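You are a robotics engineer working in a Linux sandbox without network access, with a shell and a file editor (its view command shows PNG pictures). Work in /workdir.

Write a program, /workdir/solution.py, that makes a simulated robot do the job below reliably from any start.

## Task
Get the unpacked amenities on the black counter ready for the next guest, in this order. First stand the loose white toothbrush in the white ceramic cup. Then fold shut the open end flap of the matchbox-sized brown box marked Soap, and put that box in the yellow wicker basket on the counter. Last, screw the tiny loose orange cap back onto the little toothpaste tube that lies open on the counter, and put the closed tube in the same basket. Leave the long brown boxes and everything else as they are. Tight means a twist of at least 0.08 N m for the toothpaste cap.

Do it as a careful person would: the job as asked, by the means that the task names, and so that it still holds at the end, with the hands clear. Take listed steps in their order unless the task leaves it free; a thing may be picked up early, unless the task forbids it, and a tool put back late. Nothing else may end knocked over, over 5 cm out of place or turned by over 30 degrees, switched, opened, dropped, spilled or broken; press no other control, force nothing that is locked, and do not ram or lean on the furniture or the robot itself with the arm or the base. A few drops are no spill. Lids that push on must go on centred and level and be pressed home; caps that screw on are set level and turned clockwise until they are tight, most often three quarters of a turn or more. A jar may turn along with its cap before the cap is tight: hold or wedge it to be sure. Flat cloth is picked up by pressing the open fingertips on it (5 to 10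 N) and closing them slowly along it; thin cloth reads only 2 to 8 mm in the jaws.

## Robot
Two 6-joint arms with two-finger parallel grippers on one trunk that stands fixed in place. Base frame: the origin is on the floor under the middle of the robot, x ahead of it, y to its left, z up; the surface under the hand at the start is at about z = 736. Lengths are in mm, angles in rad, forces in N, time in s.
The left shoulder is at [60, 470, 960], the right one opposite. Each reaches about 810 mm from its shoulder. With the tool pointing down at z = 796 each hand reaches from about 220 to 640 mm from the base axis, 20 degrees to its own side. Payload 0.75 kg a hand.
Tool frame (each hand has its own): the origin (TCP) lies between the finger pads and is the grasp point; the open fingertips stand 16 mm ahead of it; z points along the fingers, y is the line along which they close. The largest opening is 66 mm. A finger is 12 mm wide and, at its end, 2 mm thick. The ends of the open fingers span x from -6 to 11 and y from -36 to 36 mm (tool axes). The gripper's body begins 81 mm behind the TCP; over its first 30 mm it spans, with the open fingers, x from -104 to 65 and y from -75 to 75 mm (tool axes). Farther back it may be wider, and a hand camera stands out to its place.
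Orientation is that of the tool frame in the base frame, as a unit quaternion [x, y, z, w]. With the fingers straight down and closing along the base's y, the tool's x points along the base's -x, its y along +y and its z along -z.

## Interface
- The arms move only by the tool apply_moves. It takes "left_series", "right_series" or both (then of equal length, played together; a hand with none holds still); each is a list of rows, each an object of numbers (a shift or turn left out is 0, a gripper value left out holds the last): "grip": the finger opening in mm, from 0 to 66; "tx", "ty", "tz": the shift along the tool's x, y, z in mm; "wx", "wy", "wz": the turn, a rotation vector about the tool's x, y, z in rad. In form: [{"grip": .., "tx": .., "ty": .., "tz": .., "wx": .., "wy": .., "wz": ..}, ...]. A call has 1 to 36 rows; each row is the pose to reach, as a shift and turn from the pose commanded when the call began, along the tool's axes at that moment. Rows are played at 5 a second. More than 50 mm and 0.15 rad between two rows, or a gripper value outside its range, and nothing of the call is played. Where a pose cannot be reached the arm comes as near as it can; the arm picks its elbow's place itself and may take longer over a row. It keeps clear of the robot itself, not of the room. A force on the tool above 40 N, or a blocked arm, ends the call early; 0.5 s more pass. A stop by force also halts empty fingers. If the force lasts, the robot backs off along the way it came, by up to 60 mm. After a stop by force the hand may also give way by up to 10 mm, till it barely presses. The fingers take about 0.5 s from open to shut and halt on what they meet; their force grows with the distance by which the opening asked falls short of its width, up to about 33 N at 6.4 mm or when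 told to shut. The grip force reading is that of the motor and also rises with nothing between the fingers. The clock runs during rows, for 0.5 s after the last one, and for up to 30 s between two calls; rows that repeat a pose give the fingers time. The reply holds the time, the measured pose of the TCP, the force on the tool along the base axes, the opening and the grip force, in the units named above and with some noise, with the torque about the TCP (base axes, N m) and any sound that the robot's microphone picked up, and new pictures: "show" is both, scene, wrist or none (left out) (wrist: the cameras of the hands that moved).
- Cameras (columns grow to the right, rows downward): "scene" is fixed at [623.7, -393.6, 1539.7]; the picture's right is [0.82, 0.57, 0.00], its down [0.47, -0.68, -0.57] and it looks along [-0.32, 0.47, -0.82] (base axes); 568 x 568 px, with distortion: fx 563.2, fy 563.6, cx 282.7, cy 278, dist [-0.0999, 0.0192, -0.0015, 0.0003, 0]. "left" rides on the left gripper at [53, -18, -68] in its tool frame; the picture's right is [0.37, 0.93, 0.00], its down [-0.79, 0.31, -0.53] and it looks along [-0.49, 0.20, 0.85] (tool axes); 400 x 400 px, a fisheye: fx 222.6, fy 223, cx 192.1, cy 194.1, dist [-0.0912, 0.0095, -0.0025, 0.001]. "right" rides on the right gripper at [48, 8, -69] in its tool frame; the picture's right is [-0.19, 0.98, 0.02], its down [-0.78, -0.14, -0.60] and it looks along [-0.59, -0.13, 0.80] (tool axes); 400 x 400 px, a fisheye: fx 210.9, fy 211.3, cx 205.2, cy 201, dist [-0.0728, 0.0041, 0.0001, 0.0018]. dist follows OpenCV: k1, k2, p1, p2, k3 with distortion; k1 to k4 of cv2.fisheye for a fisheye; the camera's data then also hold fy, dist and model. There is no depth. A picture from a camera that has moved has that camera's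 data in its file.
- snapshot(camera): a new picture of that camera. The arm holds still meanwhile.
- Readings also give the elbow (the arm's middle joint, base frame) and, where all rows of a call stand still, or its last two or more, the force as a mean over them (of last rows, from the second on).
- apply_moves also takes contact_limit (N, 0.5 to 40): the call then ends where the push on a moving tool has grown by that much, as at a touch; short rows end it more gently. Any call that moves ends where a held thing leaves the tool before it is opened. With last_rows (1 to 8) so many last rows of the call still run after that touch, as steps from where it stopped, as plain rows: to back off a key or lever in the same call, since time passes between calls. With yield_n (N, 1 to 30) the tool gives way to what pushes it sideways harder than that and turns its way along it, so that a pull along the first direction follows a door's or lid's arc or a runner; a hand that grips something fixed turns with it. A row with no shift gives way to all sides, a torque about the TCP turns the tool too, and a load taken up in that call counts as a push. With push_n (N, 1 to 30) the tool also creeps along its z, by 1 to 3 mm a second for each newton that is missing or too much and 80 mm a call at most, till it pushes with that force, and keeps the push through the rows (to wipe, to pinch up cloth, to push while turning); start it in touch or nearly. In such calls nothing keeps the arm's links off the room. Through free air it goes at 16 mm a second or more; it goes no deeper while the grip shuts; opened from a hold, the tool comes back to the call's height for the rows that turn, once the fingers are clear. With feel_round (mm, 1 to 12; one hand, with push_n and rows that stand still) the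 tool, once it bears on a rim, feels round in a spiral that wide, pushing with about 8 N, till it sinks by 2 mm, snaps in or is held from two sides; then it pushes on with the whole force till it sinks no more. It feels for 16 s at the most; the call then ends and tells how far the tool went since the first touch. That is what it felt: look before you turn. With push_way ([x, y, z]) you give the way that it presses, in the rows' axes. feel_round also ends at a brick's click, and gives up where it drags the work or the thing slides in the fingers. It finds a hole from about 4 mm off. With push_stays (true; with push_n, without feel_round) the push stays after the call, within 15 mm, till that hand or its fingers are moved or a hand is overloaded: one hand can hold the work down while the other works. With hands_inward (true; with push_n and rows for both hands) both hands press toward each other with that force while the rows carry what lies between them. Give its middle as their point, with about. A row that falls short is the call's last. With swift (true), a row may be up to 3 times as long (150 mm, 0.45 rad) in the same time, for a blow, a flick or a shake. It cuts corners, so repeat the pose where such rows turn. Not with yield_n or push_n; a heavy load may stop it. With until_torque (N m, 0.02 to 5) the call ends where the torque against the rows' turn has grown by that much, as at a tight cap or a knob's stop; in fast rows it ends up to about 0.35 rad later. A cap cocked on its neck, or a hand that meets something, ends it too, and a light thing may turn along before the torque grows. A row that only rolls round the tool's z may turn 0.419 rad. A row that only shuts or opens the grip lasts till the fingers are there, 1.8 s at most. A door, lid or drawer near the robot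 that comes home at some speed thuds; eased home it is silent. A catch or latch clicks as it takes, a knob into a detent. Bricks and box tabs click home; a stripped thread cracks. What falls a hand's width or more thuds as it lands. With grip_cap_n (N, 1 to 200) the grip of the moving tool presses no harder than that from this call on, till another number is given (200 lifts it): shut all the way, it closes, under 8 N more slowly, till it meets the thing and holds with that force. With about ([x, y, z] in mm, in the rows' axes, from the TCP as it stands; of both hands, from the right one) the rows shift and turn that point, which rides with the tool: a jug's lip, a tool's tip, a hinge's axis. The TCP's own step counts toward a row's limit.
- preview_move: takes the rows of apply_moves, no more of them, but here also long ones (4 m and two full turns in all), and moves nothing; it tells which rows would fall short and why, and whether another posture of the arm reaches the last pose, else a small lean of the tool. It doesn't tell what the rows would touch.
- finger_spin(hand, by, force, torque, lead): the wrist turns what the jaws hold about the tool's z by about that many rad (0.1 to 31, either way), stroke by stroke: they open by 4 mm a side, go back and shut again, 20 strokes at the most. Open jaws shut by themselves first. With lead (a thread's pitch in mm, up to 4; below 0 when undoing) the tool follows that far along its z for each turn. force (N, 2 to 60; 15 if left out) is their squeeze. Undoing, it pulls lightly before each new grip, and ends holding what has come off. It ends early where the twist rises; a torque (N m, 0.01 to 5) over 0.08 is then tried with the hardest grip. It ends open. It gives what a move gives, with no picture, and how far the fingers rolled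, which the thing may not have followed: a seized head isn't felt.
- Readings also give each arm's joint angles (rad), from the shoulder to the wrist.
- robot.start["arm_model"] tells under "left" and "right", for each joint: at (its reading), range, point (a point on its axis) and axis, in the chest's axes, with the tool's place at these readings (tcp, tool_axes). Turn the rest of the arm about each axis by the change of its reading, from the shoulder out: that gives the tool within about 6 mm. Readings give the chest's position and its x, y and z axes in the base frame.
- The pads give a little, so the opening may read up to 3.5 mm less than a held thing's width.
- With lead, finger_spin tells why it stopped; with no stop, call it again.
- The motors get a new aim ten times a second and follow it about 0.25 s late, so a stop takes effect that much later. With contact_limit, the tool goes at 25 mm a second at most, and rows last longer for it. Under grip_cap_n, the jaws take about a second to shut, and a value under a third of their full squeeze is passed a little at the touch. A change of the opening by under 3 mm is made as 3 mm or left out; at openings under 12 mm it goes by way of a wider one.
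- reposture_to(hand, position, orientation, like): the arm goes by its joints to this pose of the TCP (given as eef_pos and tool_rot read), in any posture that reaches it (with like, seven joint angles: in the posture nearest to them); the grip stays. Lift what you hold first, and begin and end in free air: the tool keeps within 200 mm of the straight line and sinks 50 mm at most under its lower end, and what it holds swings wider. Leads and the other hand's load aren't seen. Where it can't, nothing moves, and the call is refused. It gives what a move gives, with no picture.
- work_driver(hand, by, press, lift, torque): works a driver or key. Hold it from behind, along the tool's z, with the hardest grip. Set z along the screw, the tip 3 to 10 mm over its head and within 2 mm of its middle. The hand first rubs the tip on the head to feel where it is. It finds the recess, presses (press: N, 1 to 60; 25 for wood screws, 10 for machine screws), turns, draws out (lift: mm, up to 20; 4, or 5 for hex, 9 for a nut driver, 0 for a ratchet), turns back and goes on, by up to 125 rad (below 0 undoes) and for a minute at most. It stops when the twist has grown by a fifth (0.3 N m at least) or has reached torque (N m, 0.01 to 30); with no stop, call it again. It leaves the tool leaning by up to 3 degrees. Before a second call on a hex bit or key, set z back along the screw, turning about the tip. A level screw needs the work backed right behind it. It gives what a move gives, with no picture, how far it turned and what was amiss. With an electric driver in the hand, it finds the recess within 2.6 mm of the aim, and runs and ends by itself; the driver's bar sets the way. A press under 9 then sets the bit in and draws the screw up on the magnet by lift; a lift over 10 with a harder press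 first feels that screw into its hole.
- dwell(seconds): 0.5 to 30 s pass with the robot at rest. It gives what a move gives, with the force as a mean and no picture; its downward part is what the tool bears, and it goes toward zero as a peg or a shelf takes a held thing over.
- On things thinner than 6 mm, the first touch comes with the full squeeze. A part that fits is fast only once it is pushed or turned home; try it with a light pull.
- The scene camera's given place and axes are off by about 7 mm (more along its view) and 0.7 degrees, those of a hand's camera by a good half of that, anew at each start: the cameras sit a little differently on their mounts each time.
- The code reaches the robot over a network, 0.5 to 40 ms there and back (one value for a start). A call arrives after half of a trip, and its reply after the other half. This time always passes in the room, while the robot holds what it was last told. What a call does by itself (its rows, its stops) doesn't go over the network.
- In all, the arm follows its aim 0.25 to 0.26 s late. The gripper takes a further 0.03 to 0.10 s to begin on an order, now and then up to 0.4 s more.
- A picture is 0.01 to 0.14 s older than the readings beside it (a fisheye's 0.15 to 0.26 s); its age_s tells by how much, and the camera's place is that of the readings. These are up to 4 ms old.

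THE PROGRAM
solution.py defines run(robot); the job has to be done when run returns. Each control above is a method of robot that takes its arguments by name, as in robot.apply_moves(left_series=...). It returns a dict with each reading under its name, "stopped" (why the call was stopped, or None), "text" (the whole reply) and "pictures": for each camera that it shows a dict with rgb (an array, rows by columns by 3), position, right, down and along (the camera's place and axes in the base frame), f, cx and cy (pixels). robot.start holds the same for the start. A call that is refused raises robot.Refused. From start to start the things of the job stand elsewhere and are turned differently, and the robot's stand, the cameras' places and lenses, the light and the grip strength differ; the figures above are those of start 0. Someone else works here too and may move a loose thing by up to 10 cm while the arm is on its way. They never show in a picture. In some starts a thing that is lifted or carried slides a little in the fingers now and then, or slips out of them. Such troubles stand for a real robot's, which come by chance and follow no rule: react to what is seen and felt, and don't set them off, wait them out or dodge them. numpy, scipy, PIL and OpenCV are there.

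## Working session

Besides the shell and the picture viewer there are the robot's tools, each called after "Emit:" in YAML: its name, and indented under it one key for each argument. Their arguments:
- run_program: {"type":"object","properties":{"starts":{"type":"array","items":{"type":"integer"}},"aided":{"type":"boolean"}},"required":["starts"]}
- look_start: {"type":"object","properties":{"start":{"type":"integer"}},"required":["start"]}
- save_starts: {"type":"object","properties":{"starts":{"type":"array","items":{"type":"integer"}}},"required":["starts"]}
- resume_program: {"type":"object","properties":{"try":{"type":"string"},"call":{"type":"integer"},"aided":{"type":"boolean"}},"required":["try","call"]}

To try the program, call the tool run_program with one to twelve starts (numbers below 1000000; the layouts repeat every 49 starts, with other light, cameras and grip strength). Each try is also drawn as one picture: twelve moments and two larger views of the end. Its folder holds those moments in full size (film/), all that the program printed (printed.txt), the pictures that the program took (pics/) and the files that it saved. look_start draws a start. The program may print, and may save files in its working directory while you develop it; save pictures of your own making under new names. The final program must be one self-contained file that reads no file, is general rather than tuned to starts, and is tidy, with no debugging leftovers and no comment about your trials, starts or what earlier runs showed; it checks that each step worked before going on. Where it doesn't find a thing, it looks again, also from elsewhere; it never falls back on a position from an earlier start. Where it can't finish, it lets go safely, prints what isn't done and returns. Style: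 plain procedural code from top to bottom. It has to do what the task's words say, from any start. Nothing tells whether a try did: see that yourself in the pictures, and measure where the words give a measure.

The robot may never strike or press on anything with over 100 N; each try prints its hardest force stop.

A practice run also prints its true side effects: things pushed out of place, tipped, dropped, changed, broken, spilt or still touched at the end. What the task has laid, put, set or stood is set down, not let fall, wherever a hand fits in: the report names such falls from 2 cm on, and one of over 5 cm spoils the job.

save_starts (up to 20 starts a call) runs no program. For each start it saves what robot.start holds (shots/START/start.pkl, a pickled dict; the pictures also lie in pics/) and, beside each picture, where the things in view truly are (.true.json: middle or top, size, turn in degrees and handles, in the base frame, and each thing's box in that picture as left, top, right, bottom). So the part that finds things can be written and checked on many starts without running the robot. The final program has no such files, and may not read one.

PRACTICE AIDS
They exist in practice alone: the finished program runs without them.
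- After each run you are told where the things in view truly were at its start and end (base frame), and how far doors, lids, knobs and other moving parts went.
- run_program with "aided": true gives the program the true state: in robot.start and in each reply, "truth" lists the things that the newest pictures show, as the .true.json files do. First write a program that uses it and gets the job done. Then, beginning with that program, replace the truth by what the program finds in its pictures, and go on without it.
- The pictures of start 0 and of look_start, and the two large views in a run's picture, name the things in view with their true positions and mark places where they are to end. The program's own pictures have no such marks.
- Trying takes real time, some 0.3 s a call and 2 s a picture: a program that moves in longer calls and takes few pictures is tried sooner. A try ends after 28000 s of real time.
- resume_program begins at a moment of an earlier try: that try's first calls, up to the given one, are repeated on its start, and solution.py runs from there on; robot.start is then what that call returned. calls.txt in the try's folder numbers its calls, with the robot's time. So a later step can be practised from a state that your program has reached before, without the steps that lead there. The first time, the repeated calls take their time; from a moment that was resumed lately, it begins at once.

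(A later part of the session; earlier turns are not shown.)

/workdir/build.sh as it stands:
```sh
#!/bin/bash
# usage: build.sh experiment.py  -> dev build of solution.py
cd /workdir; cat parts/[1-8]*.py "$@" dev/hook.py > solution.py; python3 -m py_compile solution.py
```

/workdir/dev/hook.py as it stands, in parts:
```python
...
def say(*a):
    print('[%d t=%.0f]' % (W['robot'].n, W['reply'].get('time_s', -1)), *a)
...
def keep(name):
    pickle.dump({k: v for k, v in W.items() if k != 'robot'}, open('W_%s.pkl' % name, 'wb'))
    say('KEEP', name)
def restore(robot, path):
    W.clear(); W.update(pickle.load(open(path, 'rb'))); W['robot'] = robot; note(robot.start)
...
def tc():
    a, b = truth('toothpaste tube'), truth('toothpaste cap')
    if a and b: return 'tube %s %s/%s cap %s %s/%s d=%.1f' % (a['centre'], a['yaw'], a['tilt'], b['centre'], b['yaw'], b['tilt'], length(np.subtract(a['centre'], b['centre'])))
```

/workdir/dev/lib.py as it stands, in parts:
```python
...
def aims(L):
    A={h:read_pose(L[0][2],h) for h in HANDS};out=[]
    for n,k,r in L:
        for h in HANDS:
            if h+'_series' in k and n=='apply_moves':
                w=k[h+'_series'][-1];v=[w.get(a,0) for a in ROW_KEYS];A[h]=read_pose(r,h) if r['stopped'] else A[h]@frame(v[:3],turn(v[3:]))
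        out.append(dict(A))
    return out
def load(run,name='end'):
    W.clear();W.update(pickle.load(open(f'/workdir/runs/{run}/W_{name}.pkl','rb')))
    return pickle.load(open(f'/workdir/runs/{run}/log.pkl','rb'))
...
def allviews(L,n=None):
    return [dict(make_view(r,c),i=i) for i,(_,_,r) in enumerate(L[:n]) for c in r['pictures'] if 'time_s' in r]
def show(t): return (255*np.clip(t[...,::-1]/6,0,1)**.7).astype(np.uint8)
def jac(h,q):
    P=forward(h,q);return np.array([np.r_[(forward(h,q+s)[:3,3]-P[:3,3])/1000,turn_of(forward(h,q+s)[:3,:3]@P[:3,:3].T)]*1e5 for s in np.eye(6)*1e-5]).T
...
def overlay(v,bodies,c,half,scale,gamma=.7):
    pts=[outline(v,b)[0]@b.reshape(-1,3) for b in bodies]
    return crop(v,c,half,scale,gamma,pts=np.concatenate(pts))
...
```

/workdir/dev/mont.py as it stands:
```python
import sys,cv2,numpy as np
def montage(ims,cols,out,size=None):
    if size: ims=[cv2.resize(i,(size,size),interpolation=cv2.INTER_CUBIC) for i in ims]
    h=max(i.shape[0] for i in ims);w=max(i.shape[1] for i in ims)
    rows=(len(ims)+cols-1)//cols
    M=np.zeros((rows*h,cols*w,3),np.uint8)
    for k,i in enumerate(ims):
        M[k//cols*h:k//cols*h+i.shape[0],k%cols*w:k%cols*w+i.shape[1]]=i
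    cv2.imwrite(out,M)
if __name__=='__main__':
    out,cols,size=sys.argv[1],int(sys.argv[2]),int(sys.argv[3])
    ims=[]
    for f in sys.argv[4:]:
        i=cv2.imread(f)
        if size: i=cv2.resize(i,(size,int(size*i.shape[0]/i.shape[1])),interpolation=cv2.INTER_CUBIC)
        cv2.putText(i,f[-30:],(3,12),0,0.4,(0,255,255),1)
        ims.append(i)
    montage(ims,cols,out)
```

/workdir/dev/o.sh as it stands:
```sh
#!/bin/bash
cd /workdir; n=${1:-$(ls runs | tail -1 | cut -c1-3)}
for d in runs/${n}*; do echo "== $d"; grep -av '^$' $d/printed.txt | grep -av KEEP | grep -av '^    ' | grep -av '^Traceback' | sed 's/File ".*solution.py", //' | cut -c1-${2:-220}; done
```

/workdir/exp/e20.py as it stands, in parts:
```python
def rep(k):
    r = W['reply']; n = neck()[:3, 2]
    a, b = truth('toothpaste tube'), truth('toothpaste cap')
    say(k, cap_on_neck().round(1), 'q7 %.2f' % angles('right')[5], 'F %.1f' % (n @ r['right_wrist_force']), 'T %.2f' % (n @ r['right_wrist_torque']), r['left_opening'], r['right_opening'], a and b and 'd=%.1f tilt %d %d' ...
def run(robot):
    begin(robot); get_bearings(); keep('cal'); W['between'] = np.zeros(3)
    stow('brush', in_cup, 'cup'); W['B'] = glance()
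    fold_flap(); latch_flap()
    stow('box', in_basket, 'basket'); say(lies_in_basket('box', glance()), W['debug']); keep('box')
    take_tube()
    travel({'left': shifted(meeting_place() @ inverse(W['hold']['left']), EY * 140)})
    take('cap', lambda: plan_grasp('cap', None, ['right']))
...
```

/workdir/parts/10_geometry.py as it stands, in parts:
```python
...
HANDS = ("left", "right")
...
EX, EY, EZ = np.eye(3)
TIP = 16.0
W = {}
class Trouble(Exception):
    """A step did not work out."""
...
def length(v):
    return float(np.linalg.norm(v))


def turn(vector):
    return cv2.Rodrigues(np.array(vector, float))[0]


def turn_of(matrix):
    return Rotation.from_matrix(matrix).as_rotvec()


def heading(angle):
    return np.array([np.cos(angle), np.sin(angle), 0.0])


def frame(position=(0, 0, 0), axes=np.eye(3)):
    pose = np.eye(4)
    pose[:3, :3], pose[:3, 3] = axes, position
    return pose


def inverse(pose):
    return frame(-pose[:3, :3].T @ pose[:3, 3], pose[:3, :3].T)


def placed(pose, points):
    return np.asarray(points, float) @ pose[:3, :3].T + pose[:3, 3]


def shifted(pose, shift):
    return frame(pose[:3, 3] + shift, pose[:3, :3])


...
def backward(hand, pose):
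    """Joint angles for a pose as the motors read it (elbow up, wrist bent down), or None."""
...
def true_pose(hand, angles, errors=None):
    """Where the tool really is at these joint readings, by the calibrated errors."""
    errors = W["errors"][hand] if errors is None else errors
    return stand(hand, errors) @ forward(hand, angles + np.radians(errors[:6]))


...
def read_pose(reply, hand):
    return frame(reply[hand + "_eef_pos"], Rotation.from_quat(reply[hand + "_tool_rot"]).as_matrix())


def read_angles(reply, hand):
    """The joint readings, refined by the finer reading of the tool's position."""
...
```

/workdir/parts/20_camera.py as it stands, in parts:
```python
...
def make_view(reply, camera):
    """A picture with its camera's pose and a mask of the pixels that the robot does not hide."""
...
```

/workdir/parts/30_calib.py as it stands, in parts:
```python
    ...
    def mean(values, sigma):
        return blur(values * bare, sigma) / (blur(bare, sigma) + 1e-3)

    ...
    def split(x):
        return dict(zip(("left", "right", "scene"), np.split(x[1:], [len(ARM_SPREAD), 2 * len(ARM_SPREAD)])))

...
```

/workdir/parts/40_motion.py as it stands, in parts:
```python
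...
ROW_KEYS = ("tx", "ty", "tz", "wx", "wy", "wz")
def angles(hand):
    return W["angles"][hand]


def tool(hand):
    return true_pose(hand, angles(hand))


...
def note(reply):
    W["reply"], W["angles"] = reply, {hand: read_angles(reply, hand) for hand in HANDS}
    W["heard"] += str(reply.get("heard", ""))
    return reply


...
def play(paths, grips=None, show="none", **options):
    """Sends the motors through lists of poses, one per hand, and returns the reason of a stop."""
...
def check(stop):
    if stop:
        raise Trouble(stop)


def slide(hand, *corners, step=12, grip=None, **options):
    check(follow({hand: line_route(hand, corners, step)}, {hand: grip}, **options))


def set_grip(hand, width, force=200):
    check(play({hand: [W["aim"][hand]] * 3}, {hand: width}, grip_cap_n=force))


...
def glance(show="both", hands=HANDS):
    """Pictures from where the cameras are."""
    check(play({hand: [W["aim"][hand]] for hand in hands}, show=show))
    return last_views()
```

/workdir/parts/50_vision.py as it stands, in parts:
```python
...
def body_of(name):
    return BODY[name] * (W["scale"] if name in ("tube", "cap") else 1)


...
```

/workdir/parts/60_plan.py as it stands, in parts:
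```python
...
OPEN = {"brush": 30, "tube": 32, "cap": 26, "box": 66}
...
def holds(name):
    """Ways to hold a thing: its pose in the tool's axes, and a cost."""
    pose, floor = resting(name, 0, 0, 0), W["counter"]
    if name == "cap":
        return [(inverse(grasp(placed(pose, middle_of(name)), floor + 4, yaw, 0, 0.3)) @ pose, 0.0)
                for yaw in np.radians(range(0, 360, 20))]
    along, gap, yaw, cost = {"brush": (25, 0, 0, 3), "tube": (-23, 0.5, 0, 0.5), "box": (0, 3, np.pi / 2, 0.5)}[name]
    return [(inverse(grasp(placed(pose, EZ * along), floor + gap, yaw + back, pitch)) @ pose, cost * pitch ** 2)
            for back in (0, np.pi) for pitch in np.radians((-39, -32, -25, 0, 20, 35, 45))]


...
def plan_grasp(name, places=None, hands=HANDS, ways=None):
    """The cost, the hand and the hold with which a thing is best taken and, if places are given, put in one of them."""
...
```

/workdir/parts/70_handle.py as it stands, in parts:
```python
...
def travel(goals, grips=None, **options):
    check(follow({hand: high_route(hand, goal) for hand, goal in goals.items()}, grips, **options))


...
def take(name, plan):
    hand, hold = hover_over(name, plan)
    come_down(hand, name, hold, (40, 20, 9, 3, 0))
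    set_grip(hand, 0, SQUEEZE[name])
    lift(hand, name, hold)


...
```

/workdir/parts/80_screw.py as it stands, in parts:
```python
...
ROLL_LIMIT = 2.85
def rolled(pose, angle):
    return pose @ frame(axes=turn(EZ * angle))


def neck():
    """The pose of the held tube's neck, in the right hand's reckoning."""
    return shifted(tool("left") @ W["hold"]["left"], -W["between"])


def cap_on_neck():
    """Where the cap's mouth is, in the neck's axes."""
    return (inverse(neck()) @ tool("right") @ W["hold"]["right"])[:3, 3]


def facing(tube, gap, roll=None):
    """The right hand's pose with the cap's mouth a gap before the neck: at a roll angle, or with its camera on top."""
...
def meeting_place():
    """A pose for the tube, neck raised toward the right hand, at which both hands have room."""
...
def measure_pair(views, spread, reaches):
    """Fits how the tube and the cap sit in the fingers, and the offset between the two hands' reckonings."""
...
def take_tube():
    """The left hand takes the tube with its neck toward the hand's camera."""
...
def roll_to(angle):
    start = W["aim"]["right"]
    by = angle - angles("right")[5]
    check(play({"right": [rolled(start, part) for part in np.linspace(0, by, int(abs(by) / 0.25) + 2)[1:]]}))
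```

```bash
cd /workdir && dev/o.sh
```

```text
== runs/028_start14
calibration 0.4048271350944638 26
  [50] {'heard': 'click'}
[60 t=157] True [0.76 0.4  0.53]
[350.    25.   861.82] [ 0.   -0.88  0.47]
  fit [ 0.9 -0.5  0.3  1.6  0.6  0.1  0.2  0.9  1.6 -1.6 -0.7  0.1] [0.83 0.79 0.87 0.93]
[86 t=214] 25 [-0.2  0.9 24.3] q7 0.90 F 8.8 T -0.08 12.3 11.0 d=24.1 tilt 62 62
  fit [ 0.  -0.1  0.   0.3  0.1  0.1 -0.  -0.1  0.7  0.4  0.1 -0.4] [0.82 0.81 0.58 0.42]
[89 t=220] 16 [-1.2 -0.1 16.4] q7 -1.88 F 2.3 T -0.12 12.3 11.0 d=16.5 tilt 62 63
  fit [ 0.1 -0.   0.1  0.1  0.5 -0.1  0.   0.1  0.1 -0.1 -0.7 -0.4] [0.75 0.76 0.55 0.55]
[92 t=225] 11 [ 1.1  0.4 10.9] q7 -0.31 F 9.3 T -0.05 12.3 11.0 d=10.7 tilt 62 63
  fit [-0.4  0.1 -0.1 -0.2 -1.  -0.6  0.   0.8 -0.6 -0.   0.4  0.5] [0.8  0.77 0.55 0.83]
[95 t=229] 7 [-0.7 -2.5  5.5] q7 0.80 F 9.3 T 0.17 12.3 10.9 d=4.5 tilt 62 63
[96 t=231] 4 [ 0.6 -0.6  3.8] q7 0.85 F 10.4 T -0.03 12.3 10.9 d=2.6 tilt 62 62
[97 t=232] 1.5 [-1.1 -1.2  1.5] q7 0.86 F 9.4 T -0.01 12.3 10.9 d=1.4 tilt 62 62
[99 t=235] in [-2.2 -0.9  0.8] q7 0.85 F 16.7 T 0.09 12.3 10.9 d=0.1 tilt 63 60
[101 t=239] back [-4.7 -5.4  0.7] q7 -2.85 F 10.3 T 0.09 12.3 10.9 d=0.9 tilt 63 62
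[104 t=246] fwd [-5.2  0.6  0.9] q7 2.83 F 10.6 T 0.11 12.3 10.9 d=0.7 tilt 63 63
== runs/028_start3
calibration 0.44782347847885823 26
No close fit of the brush
  [52] {'heard': 'click'}
[62 t=160] True [0.66 0.42]
[350.    25.   849.51] [ 0.   -0.88  0.47]
  fit [ 1.4 -0.1  0.3  1.   1.  -0.5  0.1  1.9  0.6 -1.2 -0.2  1.6] [0.9  0.87 0.87 0.9 ]
[103 t=250] 25 [-2.5  0.6 22.9] q7 0.88 F 10.4 T -0.01 10.9 9.9 d=22.8 tilt 62 62
  fit [ 0.3 -0.   0.   0.  -0.4  0.4 -0.  -0.7  1.7  0.   0.1 -1. ] [0.92 0.94 0.35 0.34]
[106 t=255] 16 [-0.5 -0.5 15.5] q7 -1.91 F 1.3 T 0.08 10.9 9.9 d=16.0 tilt 62 63
  fit [ 0.3 -0.   0.1  0.2  0.7  0.1  0.  -0.6  1.3 -0.2 -0.  -0.8] [0.93 0.85 0.96 0.52]
[109 t=260] 11 [ 1.2  2.3 10.5] q7 -0.32 F 7.4 T 0.11 10.9 9.9 d=10.8 tilt 62 63
  fit [ 0.2 -0.  -0.  -0.  -0.3  0.1 -0.   0.   0.3 -0.  -0.1 -0.1] [0.9  0.86 0.69 0.71]
[112 t=264] 7 [ 0.1 -2.8  5.4] q7 0.79 F 9.1 T 0.06 10.9 9.9 d=4.9 tilt 62 63
[113 t=266] 4 [-0.4 -0.7  3.1] q7 0.80 F 11.5 T -0.03 10.9 9.9 d=2.6 tilt 62 63
[114 t=268] 1.5 [-0.2  1.4  2. ] q7 0.80 F 11.9 T 0.06 10.9 9.9 d=1.8 tilt 62 63
[116 t=271] in [-0.8  1.7  0.5] q7 0.81 F 14.9 T 0.10 10.9 9.9 d=0.4 tilt 63 63
[118 t=275] back [-7.1 -4.8  0.7] q7 -2.86 F 10.3 T 0.02 10.9 9.9 d=0.7 tilt 63 63
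[121 t=282] fwd [-5.4  0.3  0.6] q7 2.86 F 9.6 T -0.00 10.9 9.9 d=1.0 tilt 63 63
== runs/028_start4
calibration 0.37339721937058834 26
No close fit of the brush
  [50] {'heard': 'click'}
[75 t=192] True [0.78 0.49]
[350.    25.   848.23] [ 0.   -0.88  0.47]
  fit [ 1.5 -0.3 -2.7  1.6  0.4 -0.6 -0.   1.7  1.  -0.7 -1.1  1.4] [0.82 0.55 0.94 0.91]
[101 t=249] 25 [-1.   2.9 26.9] q7 0.78 F 9.3 T -0.02 11.2 10.0 d=27.5 tilt 62 63
  fit [-0.2  0.1 -0.1 -0.1 -0.7  0.6  0.2 -0.9  0.4  0.1  0.9 -1.1] [0.8  0.71 0.43 0.31]
[104 t=255] 16 [ 0.2  0.8 15.1] q7 -1.90 F 5.8 T 0.03 11.2 10.0 d=14.5 tilt 62 62
  fit [ 0.2 -0.2 -0.   0.3 -0.1  0.2  0.1 -0.3  0.8 -0.1  0.1 -0.1] [0.7  0.65 0.85 0.86]
[107 t=259] 11 [-1.5  1.7 10.2] q7 -0.31 F 7.8 T 0.04 11.2 10.0 d=9.6 tilt 62 63
  fit [ 0.   0.   0.   0.   0.1 -0.1 -0.   0.4  0.5 -0.  -0.2  0.1] [0.72 0.78 0.68 0.89]
[110 t=263] 7 [ 0.3 -0.1  6.5] q7 0.73 F 9.7 T 0.14 11.2 10.0 d=6.5 tilt 62 63
[111 t=265] 4 [ 0.7 -1.3  4. ] q7 0.72 F 10.2 T -0.08 11.2 10.0 d=3.8 tilt 62 63
[112 t=267] 1.5 [-0.1 -0.1  2.4] q7 0.74 F 11.5 T 0.13 11.2 10.0 d=2.0 tilt 62 63
[114 t=270] in [ 0.3  0.3 -2.1] q7 0.73 F 16.7 T 0.11 11.2 10.0 d=-2.9 tilt 62 63
  [115] {'stopped': 'stopped in row 15 (right hand): the held thing left the tool; the commanded pose is now the measured one', 'stopped in row 15 (right hand)': 'the held thing left the tool; the commanded pose is now t
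  line 1362, in run
  line 1328, in run
  line 1275, in roll_to
  line 479, in check
<run_path>.Trouble: stopped in row 15 (right hand): the held thing left the tool; the commanded pose is now the measured one
== runs/028_start6
calibration 0.4010105429147009 26
  [50] {'heard': 'click'}
[61 t=164] True [0.93 0.54]
[350.   25.  863.9] [ 0.   -0.88  0.47]
  fit [ 1.   0.1  0.2  0.7  1.  -0.1  0.1  1.9  3.  -0.9 -0.1  1. ] [0.84 0.93 0.96 0.92]
[101 t=255] 25 [-5.7  1.1 23.2] q7 0.91 F 9.1 T 0.08 11.2 9.9 d=24.4 tilt 63 63
  fit [-0.3  0.  -0.1 -0.1 -1.2 -0.4  0.  -0.   0.1  0.1  0.3  0.5] [0.84 0.81 0.35 0.4 ]
[104 t=260] 16 [ 0.2 -0.4 14.6] q7 -1.89 F 5.5 T 0.09 11.2 9.9 d=15.1 tilt 62 64
  fit [ 0.2  0.   0.1  0.1  0.7  0.4  0.  -0.5  0.7 -0.1 -0.3 -1. ] [0.83 0.75 0.94 0.58]
[107 t=265] 11 [ 0.4 -0.3 10.8] q7 -0.30 F 8.3 T 0.10 11.2 9.9 d=11.1 tilt 62 62
  fit [ 0.2 -0.  -0.   0.   0.  -0.1  0.  -0.2 -0.9 -0.  -0.  -0.3] [0.83 0.71 0.75 0.92]
[110 t=269] 7 [-1.6 -0.   6.4] q7 0.87 F 8.7 T -0.03 11.2 9.9 d=6.7 tilt 62 63
[111 t=271] 4 [-0.3 -0.   3.9] q7 0.88 F 12.2 T 0.12 11.2 9.9 d=3.5 tilt 62 63
[112 t=273] 1.5 [ 0.1 -0.5  1.7] q7 0.88 F 13.3 T 0.09 11.2 9.9 d=1.2 tilt 62 63
[114 t=276] in [ 0.7 -0.1 -1.6] q7 0.88 F 16.5 T 0.08 11.2 9.9 d=-1.5 tilt 63 63
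[116 t=280] back [ 0.3 -0.4 -3.5] q7 -2.84 F 8.7 T 0.01 11.2 9.9 d=-2.4 tilt 63 63
[119 t=286] fwd [ 0.1 -0.5 -5.2] q7 2.84 F 7.6 T 0.15 11.2 9.9 d=-3.7 tilt 63 63
```

```bash
cd /workdir && cat > dev/t4.py <<'EOF'
exec(open('/workdir/dev/lib.py').read())
ims=[]
keys=sys.argv[2].split(',')
for run in sorted(glob.glob('/workdir/runs/%s*'%sys.argv[1])):
    L=load(os.path.basename(run))
    for k in keys:
        if k not in W['X']: ims.append(np.zeros((10,10,3),np.uint8));continue
        v=W['X'][k];v=dict(v,clear=v['framed'])
        B=[placed(shifted(v['hands'][h][0]@W['hold'][h],W['between']*((h=='right')-(v['camera']=='right'))),body_of(n)) for h,n in (('left','tube'),('right','cap'))]
        ims.append(overlay(v,B,B[1][0].mean(0),45,1000/len(keys)/90))
montage(ims,len(keys),'/tmp/a.png')
EOF
python3 dev/t4.py 028 l3,r3,l1,r1,in,fwd; cat > dev/t1.py <<'EOF'
exec(open('/workdir/dev/lib.py').read())
L=load('028_start4');r=L[-1][2];print(r['right_opening'],r['right_wrist_force'],cap_on_neck(),W['hold']['right'][:3,3],angles('right'))
for s in (3,6,14): load('028_start%d'%s);print(W['hold']['right'][:3,3],W['hold']['left'][:3,3],W['sag']['right']*1000,angles('right'))
print(np.linalg.inv(neck()[:3,:3])@jac('right',angles('right'))[:3]*1000)
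EOF
python3 dev/t1.py
```

```text
0.0 [-0.2, 0.1, -0.7] [ 7.5   1.4  -2.83] [ 0.18  0.29 21.03] [ 0.82  0.62  1.81  1.89  0.67 -2.74]
[-2.03  0.05 19.2 ] [20.44  0.66 23.49] [-0.   -9.05  4.23  0.87 -2.69 -0.88] [0.78 0.61 1.81 2.01 0.69 2.86]
[ 0.71  0.19 19.25] [22.54  0.19 21.11] [-1.76 -5.   -1.76 -2.97  1.1  -1.68] [0.8  0.59 1.81 1.88 0.69 2.84]
[-1.71  0.18 21.27] [20.17  1.28 26.8 ] [-0.07 -2.41  0.86  9.45  6.32 -9.53] [0.81 0.57 1.82 1.89 0.66 2.83]
[[-135.07  522.59  403.8   -85.74 -142.49   -0.04]
 [-484.83  -67.21 -213.69   87.16 -140.03    0.02]
 [-255.89 -189.51   51.3     2.76   -3.83    0.  ]]
```

View /tmp/a.png

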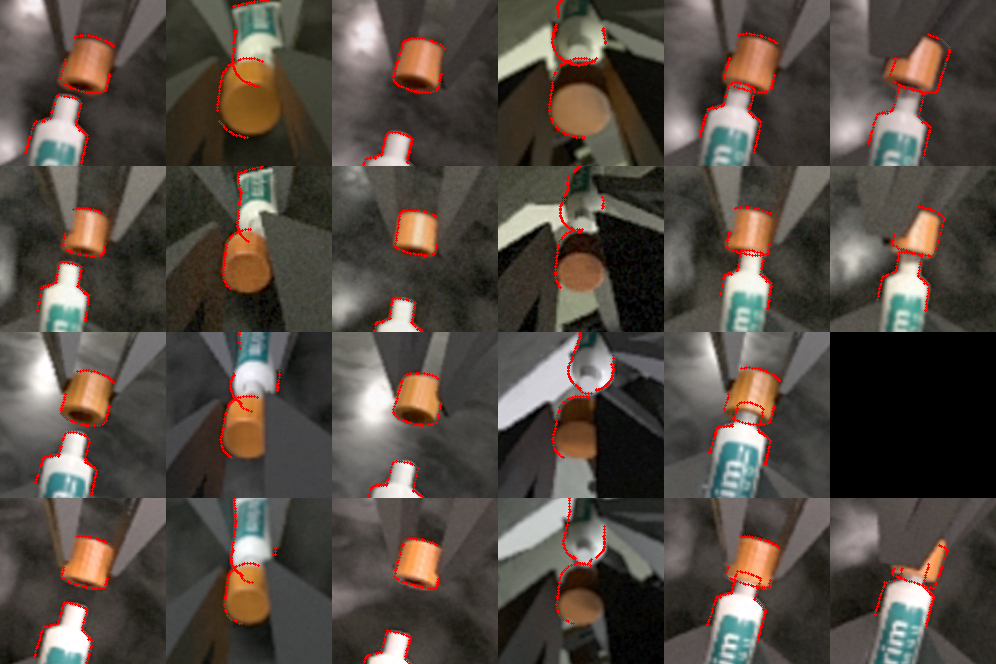

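```bash
cd /workdir
python3 - <<'EOF'
s=open('parts/60_plan.py').read()
s=s.replace("floor + 4, yaw, 0, 0.3)","floor + 1.8, yaw, 0, 1.3)")
open('parts/60_plan.py','w').write(s)
s=open('parts/80_screw.py').read()
s+='''def bring_together():
    """Brings the cap before the neck and measures both at several turns of the wrist."""
    W["between"], views, place = np.zeros(3), [], meeting_place()
    travel({"right": facing(place, 60)})
    slide("left", place @ inverse(W["hold"]["left"]))
    on_top = angles("right")[5]
    for gap, roll in ((25, on_top), (12, on_top), (9, on_top - 1.6), (7, max(on_top - 3.3, -ROLL_LIMIT))):
        roll_to(roll)
        slide("right", facing(neck(), gap, roll), step=5)
        views += glance("wrist")
        measure_pair(views, *((3, (8, 5, 3, 2, 1)) if gap > 20 else (1, (3, 2, 1))))
    return views


def advance(shift, angle=0.0):
    """Shifts the right hand's aim in the neck's axes while it turns round the cap's axis."""
    start, pivot = W["aim"]["right"], frame(W["hold"]["right"][:3, 3])
    parts = np.linspace(0, 1, int(max(angle / 0.14, length(shift))) + 2)[1:]
    path = [shifted(rolled(start @ pivot, angle * part) @ inverse(pivot), neck()[:3, :3] @ shift * part) for part in parts]
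    check(play({"right": path + path[-1:] * 2}))


def line_up(gap, aside, within):
    """Moves the cap up to the neck, again and again, until the readings show it on the neck's axis."""
    roll = angles("right")[5]
    for trial in range(25):
        for more in (3, 0):
            slide("right", facing(neck() @ frame(aside), gap + more, roll), step=2, rest=3)
        off = cap_on_neck() - aside - EZ * gap
        if length(off * (1, 1, 0.5)) < within * (1 + trial / 20):
            break
    print('  lined up', trial, off.round(1))
    return off


def seat_cap(views):
    """Slips the cap over the neck. Where it rests on the rim instead, it is tried a little to each side."""
    for trial in range(10):
        aside = 0.35 * np.sqrt(max(trial - 1, 0)) * heading(2.4 * trial)
        advance(-line_up(1.8, aside, 0.6) - EZ * 4.3)
        rep('pushed')
        if cap_on_neck()[2] < -1:
            measure_pair(glance("wrist"), 0.3, (2, 1))
            rep('seen')
            if cap_on_neck()[2] < -1 and length(cap_on_neck()[:2]) < 2:
                return
        slide("right", facing(neck(), 6, angles("right")[5]), step=3, free=False)
        views = views[-6:] + glance("wrist")
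        measure_pair(views, 1, (3, 2, 1))
    raise Trouble("the cap does not go on the neck")


def twist():
    """The right wrist's torque about its axis, as a mean of several readings."""
    readings = []
    for _ in range(4):
        readings.append(tool("right")[:3, 2] @ W["reply"]["right_wrist_torque"])
        note(W["robot"].dwell(seconds=0.5))
    print('   T', np.array(readings))
    return np.mean(readings)


def stroke(rest):
    """Turns the cap as far as the wrist goes, easing off where that pushes the tube aside. Tells whether it is tight."""
    while angles("right")[5] < ROLL_LIMIT - 0.1:
        angle = min(0.97, ROLL_LIMIT - angles("right")[5])
        pushed = (inverse(rest) @ neck())[:3, 3]
        advance(-0.7 * pushed - EZ * 0.4 * angle, angle)
        rep('turn %s' % pushed.round(1))
        if twist() > 0.17:
            return True
    return False


def regrip():
    depth = cap_on_neck()[2]
    set_grip("right", OPEN["cap"])
    roll_to(-ROLL_LIMIT)
    W["hold"]["right"] = frame((1.5, 0, TIP + 1.8), W["hold"]["right"][:3, :3])
    line_up(depth, np.zeros(3), 1.0)


'''
open('parts/80_screw.py','w').write(s)
s=open('dev/hook.py').read()
s+='''def rep(k):
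    r = W['reply']; n = neck()[:3, 2]
    say(k, cap_on_neck().round(1), 'q7 %.2f' % angles('right')[5], 'F %.0f' % (n @ r['right_wrist_force']), r['right_opening'])
def resume(robot, pattern):
    import glob
    for f in sorted(glob.glob('/workdir/runs/' + pattern)):
        r = pickle.load(open(f, 'rb'))['reply']
        if abs(r['time_s'] - robot.start['time_s']) < 0.2 and length(np.subtract(r['right_eef_pos'], robot.start['right_eef_pos'])) < 1.5:
            return restore(robot, f)
    raise Exception('no state')
'''
open('dev/hook.py','w').write(s)
EOF
cat > exp/e21.py <<'EOF'
def run(robot):
    resume(robot, '028*/W_box.pkl')
    take_tube()
    travel({'left': shifted(meeting_place() @ inverse(W['hold']['left']), EY * 140)})
    take('cap', lambda: plan_grasp('cap', None, ['right']))
    views = bring_together(); rest = neck(); print(W['hold']['right'][:3, 3])
    seat_cap(views); keep('seated')
    for k in range(3):
        if stroke(rest): break
        measure_pair(glance("wrist"), 0.5, (2, 1)); rep('seen')
        regrip(); rest = neck(); set_grip('right', 0, 200); rep('shut')
    measure_pair(glance("wrist"), 0.5, (2, 1)); rep('seen'); say(tc())
EOF
./build.sh exp/e21.py; grep -a 'KEEP box' runs/028*/printed.txt
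```

```text
runs/028_start14/printed.txt:[60 t=157] KEEP box
runs/028_start3/printed.txt:[62 t=160] KEEP box
runs/028_start4/printed.txt:[75 t=192] KEEP box
runs/028_start6/printed.txt:[61 t=164] KEEP box
```

Emit:
resume_program:
  try: "028_start14"
  call: 60
  aided: true

```text
start 14: the program ran to its end; ended at 609 s after 279 calls; force stops 0; side effects: toothpaste is still touched; toothpaste/cap is still touched; picture: runs/029_start14/film.png
truly, at the start (base frame, mm): toothbrush middle [460.0, -163.0, 747.0], turned -168.0 degrees; toothbrush cup top [608.0, -247.0, 747.0], turned -102.0 degrees; right end flap middle [377.0, 63.0, 763.0], turned to 136.3 degrees (shut 0.0, open 165.0); soap box middle [371.0, 95.0, 749.0], turned -79.0 degrees; counter basket middle [599.0, 33.0, 776.0], turned -7.0 degrees; toothpaste tube middle [387.0, -97.0, 748.0], turned 2.0 degrees; soap bar middle [371.0, 95.0, 748.0], turned -79.0 degrees; toothpaste cap middle [353.0, -115.0, 747.0], turned -87.0 degrees; shampoo bottle cap middle [631.0, 187.0, 809.0], turned -123.0 degrees; small shampoo bottle middle [631.0, 187.0, 777.0], turned -123.0 degrees; body wash bottle cap middle [636.0, 252.0, 809.0], turned -103.0 degrees; small body wash bottle middle [636.0, 252.0, 777.0], turned -103.0 degrees; lotion bottle cap middle [635.0, 327.0, 809.0], turned -84.0 degrees; small lotion bottle middle [635.0, 327.0, 777.0], turned -84.0 degrees; toothbrush cup middle [608.0, -247.0, 791.0], turned -102.0 degrees
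truly, at the end (base frame, mm): toothbrush middle [624.0, -250.0, 827.0], turned -11.0 degrees; toothbrush cup top [608.0, -247.0, 747.0], turned -102.0 degrees; right end flap middle [559.0, 19.0, 755.0], turned to -0.0 degrees (shut 0.0, open 165.0); soap box middle [571.0, 41.0, 756.0], turned -120.0 degrees; counter basket middle [599.0, 33.0, 776.0], turned -7.0 degrees; toothpaste tube middle [349.0, 56.0, 839.0], turned 0.0 degrees; toothpaste cap middle [351.0, 19.0, 859.0], turned -19.0 degrees; left end flap middle [584.0, 63.0, 755.0], turned to -0.0 degrees (shut 0.0, open 165.0); shampoo bottle cap middle [631.0, 187.0, 809.0], turned -123.0 degrees; small shampoo bottle middle [631.0, 187.0, 777.0], turned -123.0 degrees; body wash bottle cap middle [636.0, 252.0, 809.0], turned -103.0 degrees; small body wash bottle middle [636.0, 252.0, 777.0], turned -103.0 degrees; toothbrush cup middle [608.0, -247.0, 791.0], turned -102.0 degrees; lotion bottle cap middle [635.0, 327.0, 809.0], turned -84.0 degrees; left end flap middle [690.0, -167.0, 746.0], turned to -0.0 degrees (shut 0.0, open 165.0); small lotion bottle middle [635.0, 327.0, 777.0], turned -84.0 degrees
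truly, parts that move: right end flap turns from 0 (shut) to 165 (open) degrees: 136.3 at the start, -0 to 136.3 on the way, -0 at the end; right end flap turns from 0 (shut) to 165 (open) degrees: 136.3 at the start, 136.3 to 136.3 on the way, 136.3 at the end; right end flap turns from 0 (shut) to 165 (open) degrees: -0 at the start, -0 to -0 on the way, -0 at the end; middle drawer slides from 0 (shut) to 380 (open) mm: 0 at the start, 0 to 0 on the way, 0 at the end; spray bottle trigger turns from 0 (shut) to 20 (open) degrees: -0 at the start, -0 to -0 on the way, -0 at the end; right cabinet door turns from 0 (shut) to 100 (open) degrees: 0 at the start, 0 to 0 on the way, 0 at the end; right end flap turns from 0 (shut) to 165 (open) degrees: -0 at the start, -0 to -0 on the way, -0 at the end; left end flap turns from 0 (shut) to 165 (open) degrees: -0 at the start, -0 to -0 on the way, -0 at the end
```

```bash
cd /workdir && dev/o.sh
```

```text
== runs/029_start14
  fit [ 1.  -0.2  0.3  1.4  0.9 -0.8 -0.1  1.1  2.9 -1.4 -0.3  0.4] [0.88 0.75 0.86 0.91]
  fit [ 0.   0.   0.1 -0.1 -0.  -0.8  0.1  1.1  0.7  0.1 -1.   0.9] [0.83 0.86 0.64 0.58]
  fit [-0.1  0.  -0.1 -0.  -0.3  0.8  0.2 -1.4 -1.7 -0.3  1.3 -1.3] [0.81 0.68 0.22 0.24]
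  fit [-0.   0.1 -0.  -0.1 -0.1  0.1 -0.1 -0.3 -1.6  0.2  0.3 -0.4] [0.82 0.87 0.45 0.24]
[-2.41  0.06 16.51]
  lined up 5 [0.  0.2 0.4]
[48 t=248] pushed [-4.9  1.6  0. ] q7 -2.38 F 12 10.9
  fit [-0.1 -0.  -0.3 -0.  -1.1 -0.3  0.1  0.4 -1.8  0.2 -1.1 -0.6] [0.74 0.86 0.44 0.34]
  lined up 1 [ 0.2 -0.   0.8]
[55 t=259] pushed [-1.4  1.   0.6] q7 -2.39 F 15 10.9
  fit [ 0.2  0.  -0.1  0.1  0.  -0.1  0.2 -0.2 -1.9  0.3  0.1 -0.3] [0.77 0.82 0.47 0.31]
  lined up 15 [-0.7 -0.3  0.2]
[90 t=314] pushed [-1.1 -0.1  1.5] q7 -2.41 F 16 10.9
  fit [ 0.4 -0.   0.2  0.3  1.   0.3  0.1 -0.   0.6  0.2  0.3  0.4] [0.83 0.8  0.37 0.29]
  lined up 8 [ 0.3 -0.2  0.4]
[111 t=346] pushed [-3.   1.1  1.2] q7 -2.44 F 14 10.9
  fit [-0.1 -0.  -0.1  0.1 -0.4  0.9 -0.  -0.8  1.  -0.1  0.8 -0.2] [0.77 0.73 0.53 0.34]
  lined up 22 [-0.3  0.7  1.5]
[160 t=423] pushed [-1.8  0.1  1.1] q7 -2.45 F 18 10.9
  fit [-0.1 -0.  -0.  -0.1 -0.3  1.1  0.1 -0.7  2.5 -0.1  0.6 -0.2] [0.85 0.8  0.41 0.28]
  lined up 16 [-0.8 -0.   0.4]
[197 t=481] pushed [-1.4  0.4  1.8] q7 -2.46 F 17 10.9
  fit [-0.2 -0.   0.   0.  -0.3  0.9  0.2 -0.6  2.8 -0.1  0.6 -0. ] [0.8  0.81 0.5  0.23]
  lined up 8 [-0.7  0.2  0.3]
[218 t=514] pushed [-0.9  0.7  2. ] q7 -2.45 F 18 10.9
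  fit [ 0.1  0.   0.   0.1  0.2  0.5  0.1 -0.4  2.2  0.   0.5 -0. ] [0.84 0.74 0.48 0.24]
  lined up 4 [ 0.2 -0.   0.8]
[231 t=534] pushed [-1.8 -0.1  2.2] q7 -2.44 F 19 10.9
  fit [ 0.1  0.1  0.  -0.   0.3  0.4  0.1 -0.2  1.8  0.   0.4  0. ] [0.83 0.88 0.51 0.23]
  lined up 12 [-0.9 -0.   0.1]
[260 t=580] pushed [-0.2  0.9  1.9] q7 -2.41 F 18 10.9
  fit [-0.  -0.1  0.   0.  -0.  -0.1 -0.   0.3  0.9  0.1 -0.2  0. ] [0.81 0.79 0.4  0.13]
  lined up 6 [-0.6  0.  -0.1]
[277 t=606] pushed [-1.6  1.2  1.6] q7 -2.39 F 19 10.9
  fit [ 0.1  0.  -0.   0.1  0.3 -0.4 -0.1  0.5 -0.6  0.1 -0.2  0.1] [0.83 0.9  0.44 0.35]
  line 1428, in run
  line 1390, in run
  line 1327, in seat_cap
<run_path>.Trouble: the cap does not go on the neck
```

```bash
cd /workdir && cat > dev/t5.py <<'EOF'
# t5.py run first last : overlays of pair pictures with final holds
exec(open('/workdir/dev/lib.py').read())
ims=[];L=load(sys.argv[1])
for i in range(int(sys.argv[2]),min(len(L),int(sys.argv[3])+1)):
    for c in L[i][2]['pictures']:
        if c=='scene':continue
        v=make_view(L[i][2],c);v=dict(v,clear=v['framed'])
        B=[placed(shifted(v['hands'][h][0]@W['hold'][h],W['between']*((h=='right')-(v['camera']=='right'))),body_of(n)) for h,n in (('left','tube'),('right','cap'))]
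        if c=='left' and length(B[0][0,0]-B[1][0,0])>100: continue
        im=overlay(v,B,B[1][0].mean(0),50,1.66);cv2.putText(im,'%d%s'%(i,c[0]),(3,12),0,.45,(0,255,255));ims.append(im)
montage(ims[:24],6,'/tmp/a.png')
EOF
python3 dev/t5.py 029_start14 13 95
```

```text
(no output)
```

View /tmp/a.png

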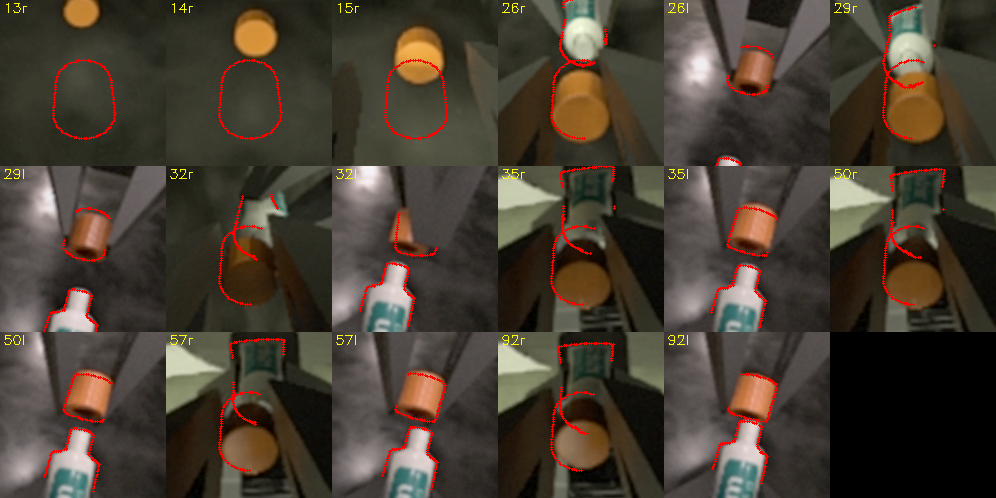

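```bash
cd /workdir && cat > dev/t1.py <<'EOF'
exec(open('/workdir/dev/lib.py').read())
np.set_printoptions(precision=1)
for run in ('028_start3','028_start4','028_start6','028_start14','024_start1','024_start11'):
    L=load(run);A=aims(L)
    for h in HANDS:
        E=[];D=[];last=None
        for i,(n,k,r) in enumerate(L):
            if h+'_series' not in k or r['stopped']: continue
            rows=k[h+'_series']
            Q=np.array([backward(h,A[i-1][h])]+[backward(h,A[i-1][h]@frame([w[a] for a in ROW_KEYS[:3]],turn([w[a] for a in ROW_KEYS[3:]]))) for w in rows])
            if len(rows)<4 or np.abs(Q[-1]-Q[-3]).max()>1e-6: continue
            q=read_angles(r,h);q0=read_angles(L[i-1][2],h)
            E.append(Q[-1]-q);D.append(q-q0)
        E=np.array(E)*1000;D=np.array(D)*1000
        print(run[9:],h[0],' | '.join('%5.1f~%.1f %5.1f~%.1f'%(E[D[:,j]>4,j].mean(),E[D[:,j]>4,j].std(),E[D[:,j]<-4,j].mean(),E[D[:,j]<-4,j].std()) for j in range(6)))
L=load('029_start14');h='right'
Wb=pickle.load(open('runs/028_start14/W_box.pkl','rb'));a=Wb['aim'][h]
for i,(n,k,r) in enumerate(L[:75]):
    if h+'_series' in k:
        w=k[h+'_series'][-1];a=a@frame([w[x] for x in ROW_KEYS[:3]],turn([w[x] for x in ROW_KEYS[3:]]))
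        q=read_angles(r,h)
        if 13<i<21 or i>62: print(i,(backward(h,a)-q)*1000,(q-read_angles(L[i-1][2],h))*1000,true_pose(h,q)[:3,3])
EOF
python3 dev/t1.py
```

```text
3 l   2.5~2.1  -4.9~2.5 |  12.8~5.2 -26.2~8.5 |   7.5~5.4  -1.4~5.6 |   2.9~5.7  -0.9~5.1 |   1.0~3.6  -8.0~4.4 |   2.4~5.2  -4.8~5.5
3 r   2.6~2.9  -2.2~2.3 |  10.8~2.0 -23.2~7.6 |   6.4~4.7  -5.6~2.8 |  -0.5~5.0  -4.3~5.4 |   3.2~5.0  -4.8~3.9 |   2.2~5.4  -0.2~4.5
4 l   2.0~1.0  -1.6~2.0 |   9.3~2.6 -26.2~8.4 |   8.5~3.2  -3.2~3.9 |   2.8~7.3  -0.2~4.2 |  -0.8~3.3  -5.5~4.2 |  -0.0~6.1  -3.0~5.1
4 r   3.3~1.4  -2.4~1.9 |   9.8~2.5 -21.6~7.5 |   5.2~3.9  -5.3~2.5 |   1.0~5.8  -3.9~6.6 |   1.8~5.6  -5.3~5.9 |   3.9~7.2  -2.5~3.5
6 l   3.0~1.5  -1.8~1.5 |  10.6~2.7 -22.7~7.1 |   6.5~1.9  -4.6~3.7 |  -0.9~3.5  -3.6~4.2 |   1.4~2.8  -5.9~3.6 |   3.0~4.0  -1.2~4.1
6 r   2.3~1.9  -1.1~3.3 |  12.6~2.3 -23.4~7.6 |   5.5~4.6  -9.1~2.7 |  -2.6~6.2  -6.1~4.7 |   5.2~4.3  -4.1~3.8 |   3.5~5.8  -1.9~4.8
14 l   3.5~1.2  -0.1~2.6 |  11.2~3.4 -19.9~9.3 |   7.9~6.8  -7.2~3.9 |  -2.2~7.5  -6.7~5.5 |   2.8~4.0  -6.0~5.4 |   3.2~6.5  -2.8~7.0
14 r   1.5~2.0  -1.8~2.3 |  11.9~3.6 -21.7~8.3 |   5.2~6.3  -5.5~5.2 |   2.6~7.2  -5.9~7.0 |   0.5~4.3  -3.5~4.6 |   2.7~7.2  -2.1~5.3
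1 l   3.4~2.0  -1.2~2.3 |  14.3~4.5 -24.0~5.9 |   7.4~5.6  -6.0~3.2 |  -7.2~5.5  -9.4~4.4 |   3.8~4.3  -2.4~4.2 |   6.6~5.1   0.8~2.6
1 r   3.8~3.5  -1.2~2.2 |  11.5~2.0 -22.6~8.9 |   4.3~4.3  -7.2~3.6 |  -1.5~4.0  -5.7~3.7 |   0.8~3.2  -5.1~4.4 |   4.5~3.1  -3.9~6.5
11 l   3.2~1.9  -0.3~3.9 |  16.7~6.8 -21.1~9.1 |   2.8~6.5  -5.6~5.9 |  -6.4~5.8  -7.9~2.9 |   6.3~2.6  -1.5~5.8 |   6.1~5.8  -0.6~7.2
11 r   1.6~3.1  -3.3~2.4 |  10.0~1.8 -24.5~6.6 |   5.2~6.2  -4.5~3.0 |  10.0~6.8   4.8~6.7 |   5.5~3.0  -3.4~4.1 |  -1.5~6.5  -5.0~5.7
14 [-1.9  6.3 12.6 -2.4 -9.2  8.6] [ -5.8  45.1  27.2   0.1 -76.6   7. ] [ 356.1 -116.2  798. ]
15 [  4.6   8.8   9.7  -4.1 -11.2   0.6] [  1.4  34.9   9.5   0.5 -45.6   6. ] [ 355.2 -116.1  779.6]
16 [ 2.1 10.7  5.8  0.5 -1.  -1.8] [  5.6  20.5   6.6  -6.1 -38.1  -6. ] [ 354.7 -114.   768.6]
17 [ 0.4 13.1 -3.2  3.4 -5.  -0.5] [-4.6 12.1 -9.8  3.8 -2.6 -3. ] [ 357.2 -113.4  765.3]
18 [ 1.6 13.6  5.9  3.4 -2.8 -0.1] [ 5.8  8.2 10.7 -1.7 -9.6  3. ] [ 352.8 -114.9  759.1]
19 [ 2.  10.9  6.1  1.5 -6.7 -0.1] [-0.4  2.7 -0.2  1.9  4.   0. ] [ 351.9 -115.8  757.9]
20 [ -1.3 -28.9   2.1   2.   -5.    1.1] [   1.9 -114.7  -28.8   -0.   147.7    0. ] [ 352.1 -114.4  817.8]
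63 [ 4.   8.7 -2.7  4.5 -5.1 -3.7] [  5.   13.3 -21.8   6.3  -0.2   0. ] [350.9   9.5 866.4]
64 [ -2.8 -31.2   9.4  -1.5  -4.6   0.3] [-1.1 -4.5 16.9 -2.3 -1.1 -4. ] [348.    5.4 862.9]
65 [ 2.8  9.5 -3.2  6.4  0.6 -0.8] [  2.8   0.1 -13.7  -4.8  -9.2   5. ] [350.5   8.6 865.9]
66 [ -4.9 -31.1  12.4   4.1   7.6  -4.1] [-1.4 -0.8 11.1  3.5  6.5 -3. ] [348.2   6.2 863.7]
67 [  2.4  10.9   1.1  16.1  -1.8 -13.6] [  0.1  -0.6 -13.2 -10.2   0.3  14. ] [350.1   8.9 867.7]
68 [ -1.8 -26.2   9.5   9.7   5.5 -11.9] [ -4.1  -3.2  19.9  11.8   0.5 -12. ] [348.9   3.9 863.8]
69 [ 0.6 14.8 -9.6  1.6  1.2 -0.4] [  7.8   2.9 -10.2   6.7  -5.  -11. ] [348.5   8.3 865.5]
70 [ -5.  -24.3   4.3   0.6   9.7   2.9] [-5.2 -1.   7.6 -7.1  3.4  5. ] [348.3   5.  863.4]
71 [ -2.2  17.  -14.   -1.2   2.8   6.5] [ 5.6  1.4 -9.1  5.2 -0.1  0. ] [348.    8.8 866.1]
72 [ -5.5 -24.3   4.8   0.5   5.1   1.2] [-7.8  1.   3.8 -8.6  6.3  9. ] [349.2   5.7 864.4]
73 [ -1.1  10.8 -10.4  -5.   -6.    7.5] [  5.5   5.9  -8.5  12.8  -1.7 -14. ] [349.4   9.3 864.8]
74 [ -3.5 -26.9   6.5   0.   -0.3   0.6] [ -7.   -7.7   8.8 -19.   -6.8  19. ] [350.6   4.5 863.7]
```

```bash
cd /workdir && cat > exp/e22.py <<'EOF'
def run(robot):
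    resume(robot, '029*/W_end.pkl')
    def p(k):
        r = W['reply']; A = W['aim']['right']; R = read_pose(r, 'right')
        print(k, cap_on_neck().round(1), ((backward('right', A) - angles('right')) * 1000).round(0), (turn_of(R[:3, :3].T @ A[:3, :3]) * 1000).round(0), r['right_wrist_torque'])
    slide('right', facing(neck(), 45, angles('right')[5]))
    slide('right', facing(neck(), 25, angles('right')[5]), step=4); p('start')
    for k in range(3): note(robot.dwell(seconds=0.5)); p('dwell')
    for k in range(3): play({'right': [W['aim']['right']]}); p('still')
    n = neck()[:3, 2]
    for k in range(6): play({'right': [shifted(W['aim']['right'], -n * 0.01)]}); p('tiny')
    for k in range(8): play({'right': [shifted(W['aim']['right'], -n * 1)]}); p('one')
    for k in range(6): play({'right': [shifted(W['aim']['right'], -n * 1)] * 6}); p('six')
    print(W['reply']['right_joint angles'])
EOF
./build.sh exp/e22.py
```

```text
(no output)
```

Emit:
resume_program:
  try: "029_start14"
  call: 339

```text
start 14: the program ran to its end; ended at 638 s after 28 calls; force stops 0; side effects: toothpaste is still touched; toothpaste/cap is still touched; picture: runs/030_start14/film.png
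truly, at the start (base frame, mm): toothbrush middle [460.0, -163.0, 747.0], turned -168.0 degrees; toothbrush cup top [608.0, -247.0, 747.0], turned -102.0 degrees; right end flap middle [377.0, 63.0, 763.0], turned to 136.3 degrees (shut 0.0, open 165.0); soap box middle [371.0, 95.0, 749.0], turned -79.0 degrees; counter basket middle [599.0, 33.0, 776.0], turned -7.0 degrees; toothpaste tube middle [387.0, -97.0, 748.0], turned 2.0 degrees; soap bar middle [371.0, 95.0, 748.0], turned -79.0 degrees; toothpaste cap middle [353.0, -115.0, 747.0], turned -87.0 degrees; shampoo bottle cap middle [631.0, 187.0, 809.0], turned -123.0 degrees; small shampoo bottle middle [631.0, 187.0, 777.0], turned -123.0 degrees; body wash bottle cap middle [636.0, 252.0, 809.0], turned -103.0 degrees; small body wash bottle middle [636.0, 252.0, 777.0], turned -103.0 degrees; lotion bottle cap middle [635.0, 327.0, 809.0], turned -84.0 degrees; small lotion bottle middle [635.0, 327.0, 777.0], turned -84.0 degrees; toothbrush cup middle [608.0, -247.0, 791.0], turned -102.0 degrees
truly, at the end (base frame, mm): toothbrush middle [624.0, -250.0, 827.0], turned -11.0 degrees; toothbrush cup top [608.0, -247.0, 747.0], turned -102.0 degrees; right end flap middle [559.0, 19.0, 755.0], turned to -0.0 degrees (shut 0.0, open 165.0); soap box middle [571.0, 41.0, 756.0], turned -120.0 degrees; counter basket middle [599.0, 33.0, 776.0], turned -7.0 degrees; toothpaste tube middle [349.0, 56.0, 839.0], turned 0.0 degrees; toothpaste cap middle [349.0, 13.0, 863.0], turned -20.0 degrees; left end flap middle [584.0, 63.0, 755.0], turned to -0.0 degrees (shut 0.0, open 165.0); shampoo bottle cap middle [631.0, 187.0, 809.0], turned -123.0 degrees; small shampoo bottle middle [631.0, 187.0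, 777.0], turned -123.0 degrees; body wash bottle cap middle [636.0, 252.0, 809.0], turned -103.0 degrees; small body wash bottle middle [636.0, 252.0, 777.0], turned -103.0 degrees; toothbrush cup middle [608.0, -247.0, 791.0], turned -102.0 degrees; lotion bottle cap middle [635.0, 327.0, 809.0], turned -84.0 degrees; small lotion bottle middle [635.0, 327.0, 777.0], turned -84.0 degrees; left end flap middle [690.0, -167.0, 746.0], turned to -0.0 degrees (shut 0.0, open 165.0)
truly, parts that move: right end flap turns from 0 (shut) to 165 (open) degrees: 136.3 at the start, -0 to 136.3 on the way, -0 at the end; right end flap turns from 0 (shut) to 165 (open) degrees: -0 at the start, -0 to -0 on the way, -0 at the end; right end flap turns from 0 (shut) to 165 (open) degrees: -0 at the start, -0 to -0 on the way, -0 at the end; middle drawer slides from 0 (shut) to 380 (open) mm: 0 at the start, 0 to 0 on the way, 0 at the end; left end flap turns from 0 (shut) to 165 (open) degrees: -0 at the start, -0 to -0 on the way, -0 at the end; left end flap turns from 0 (shut) to 165 (open) degrees: -0 at the start, -0 to -0 on the way, -0 at the end
```

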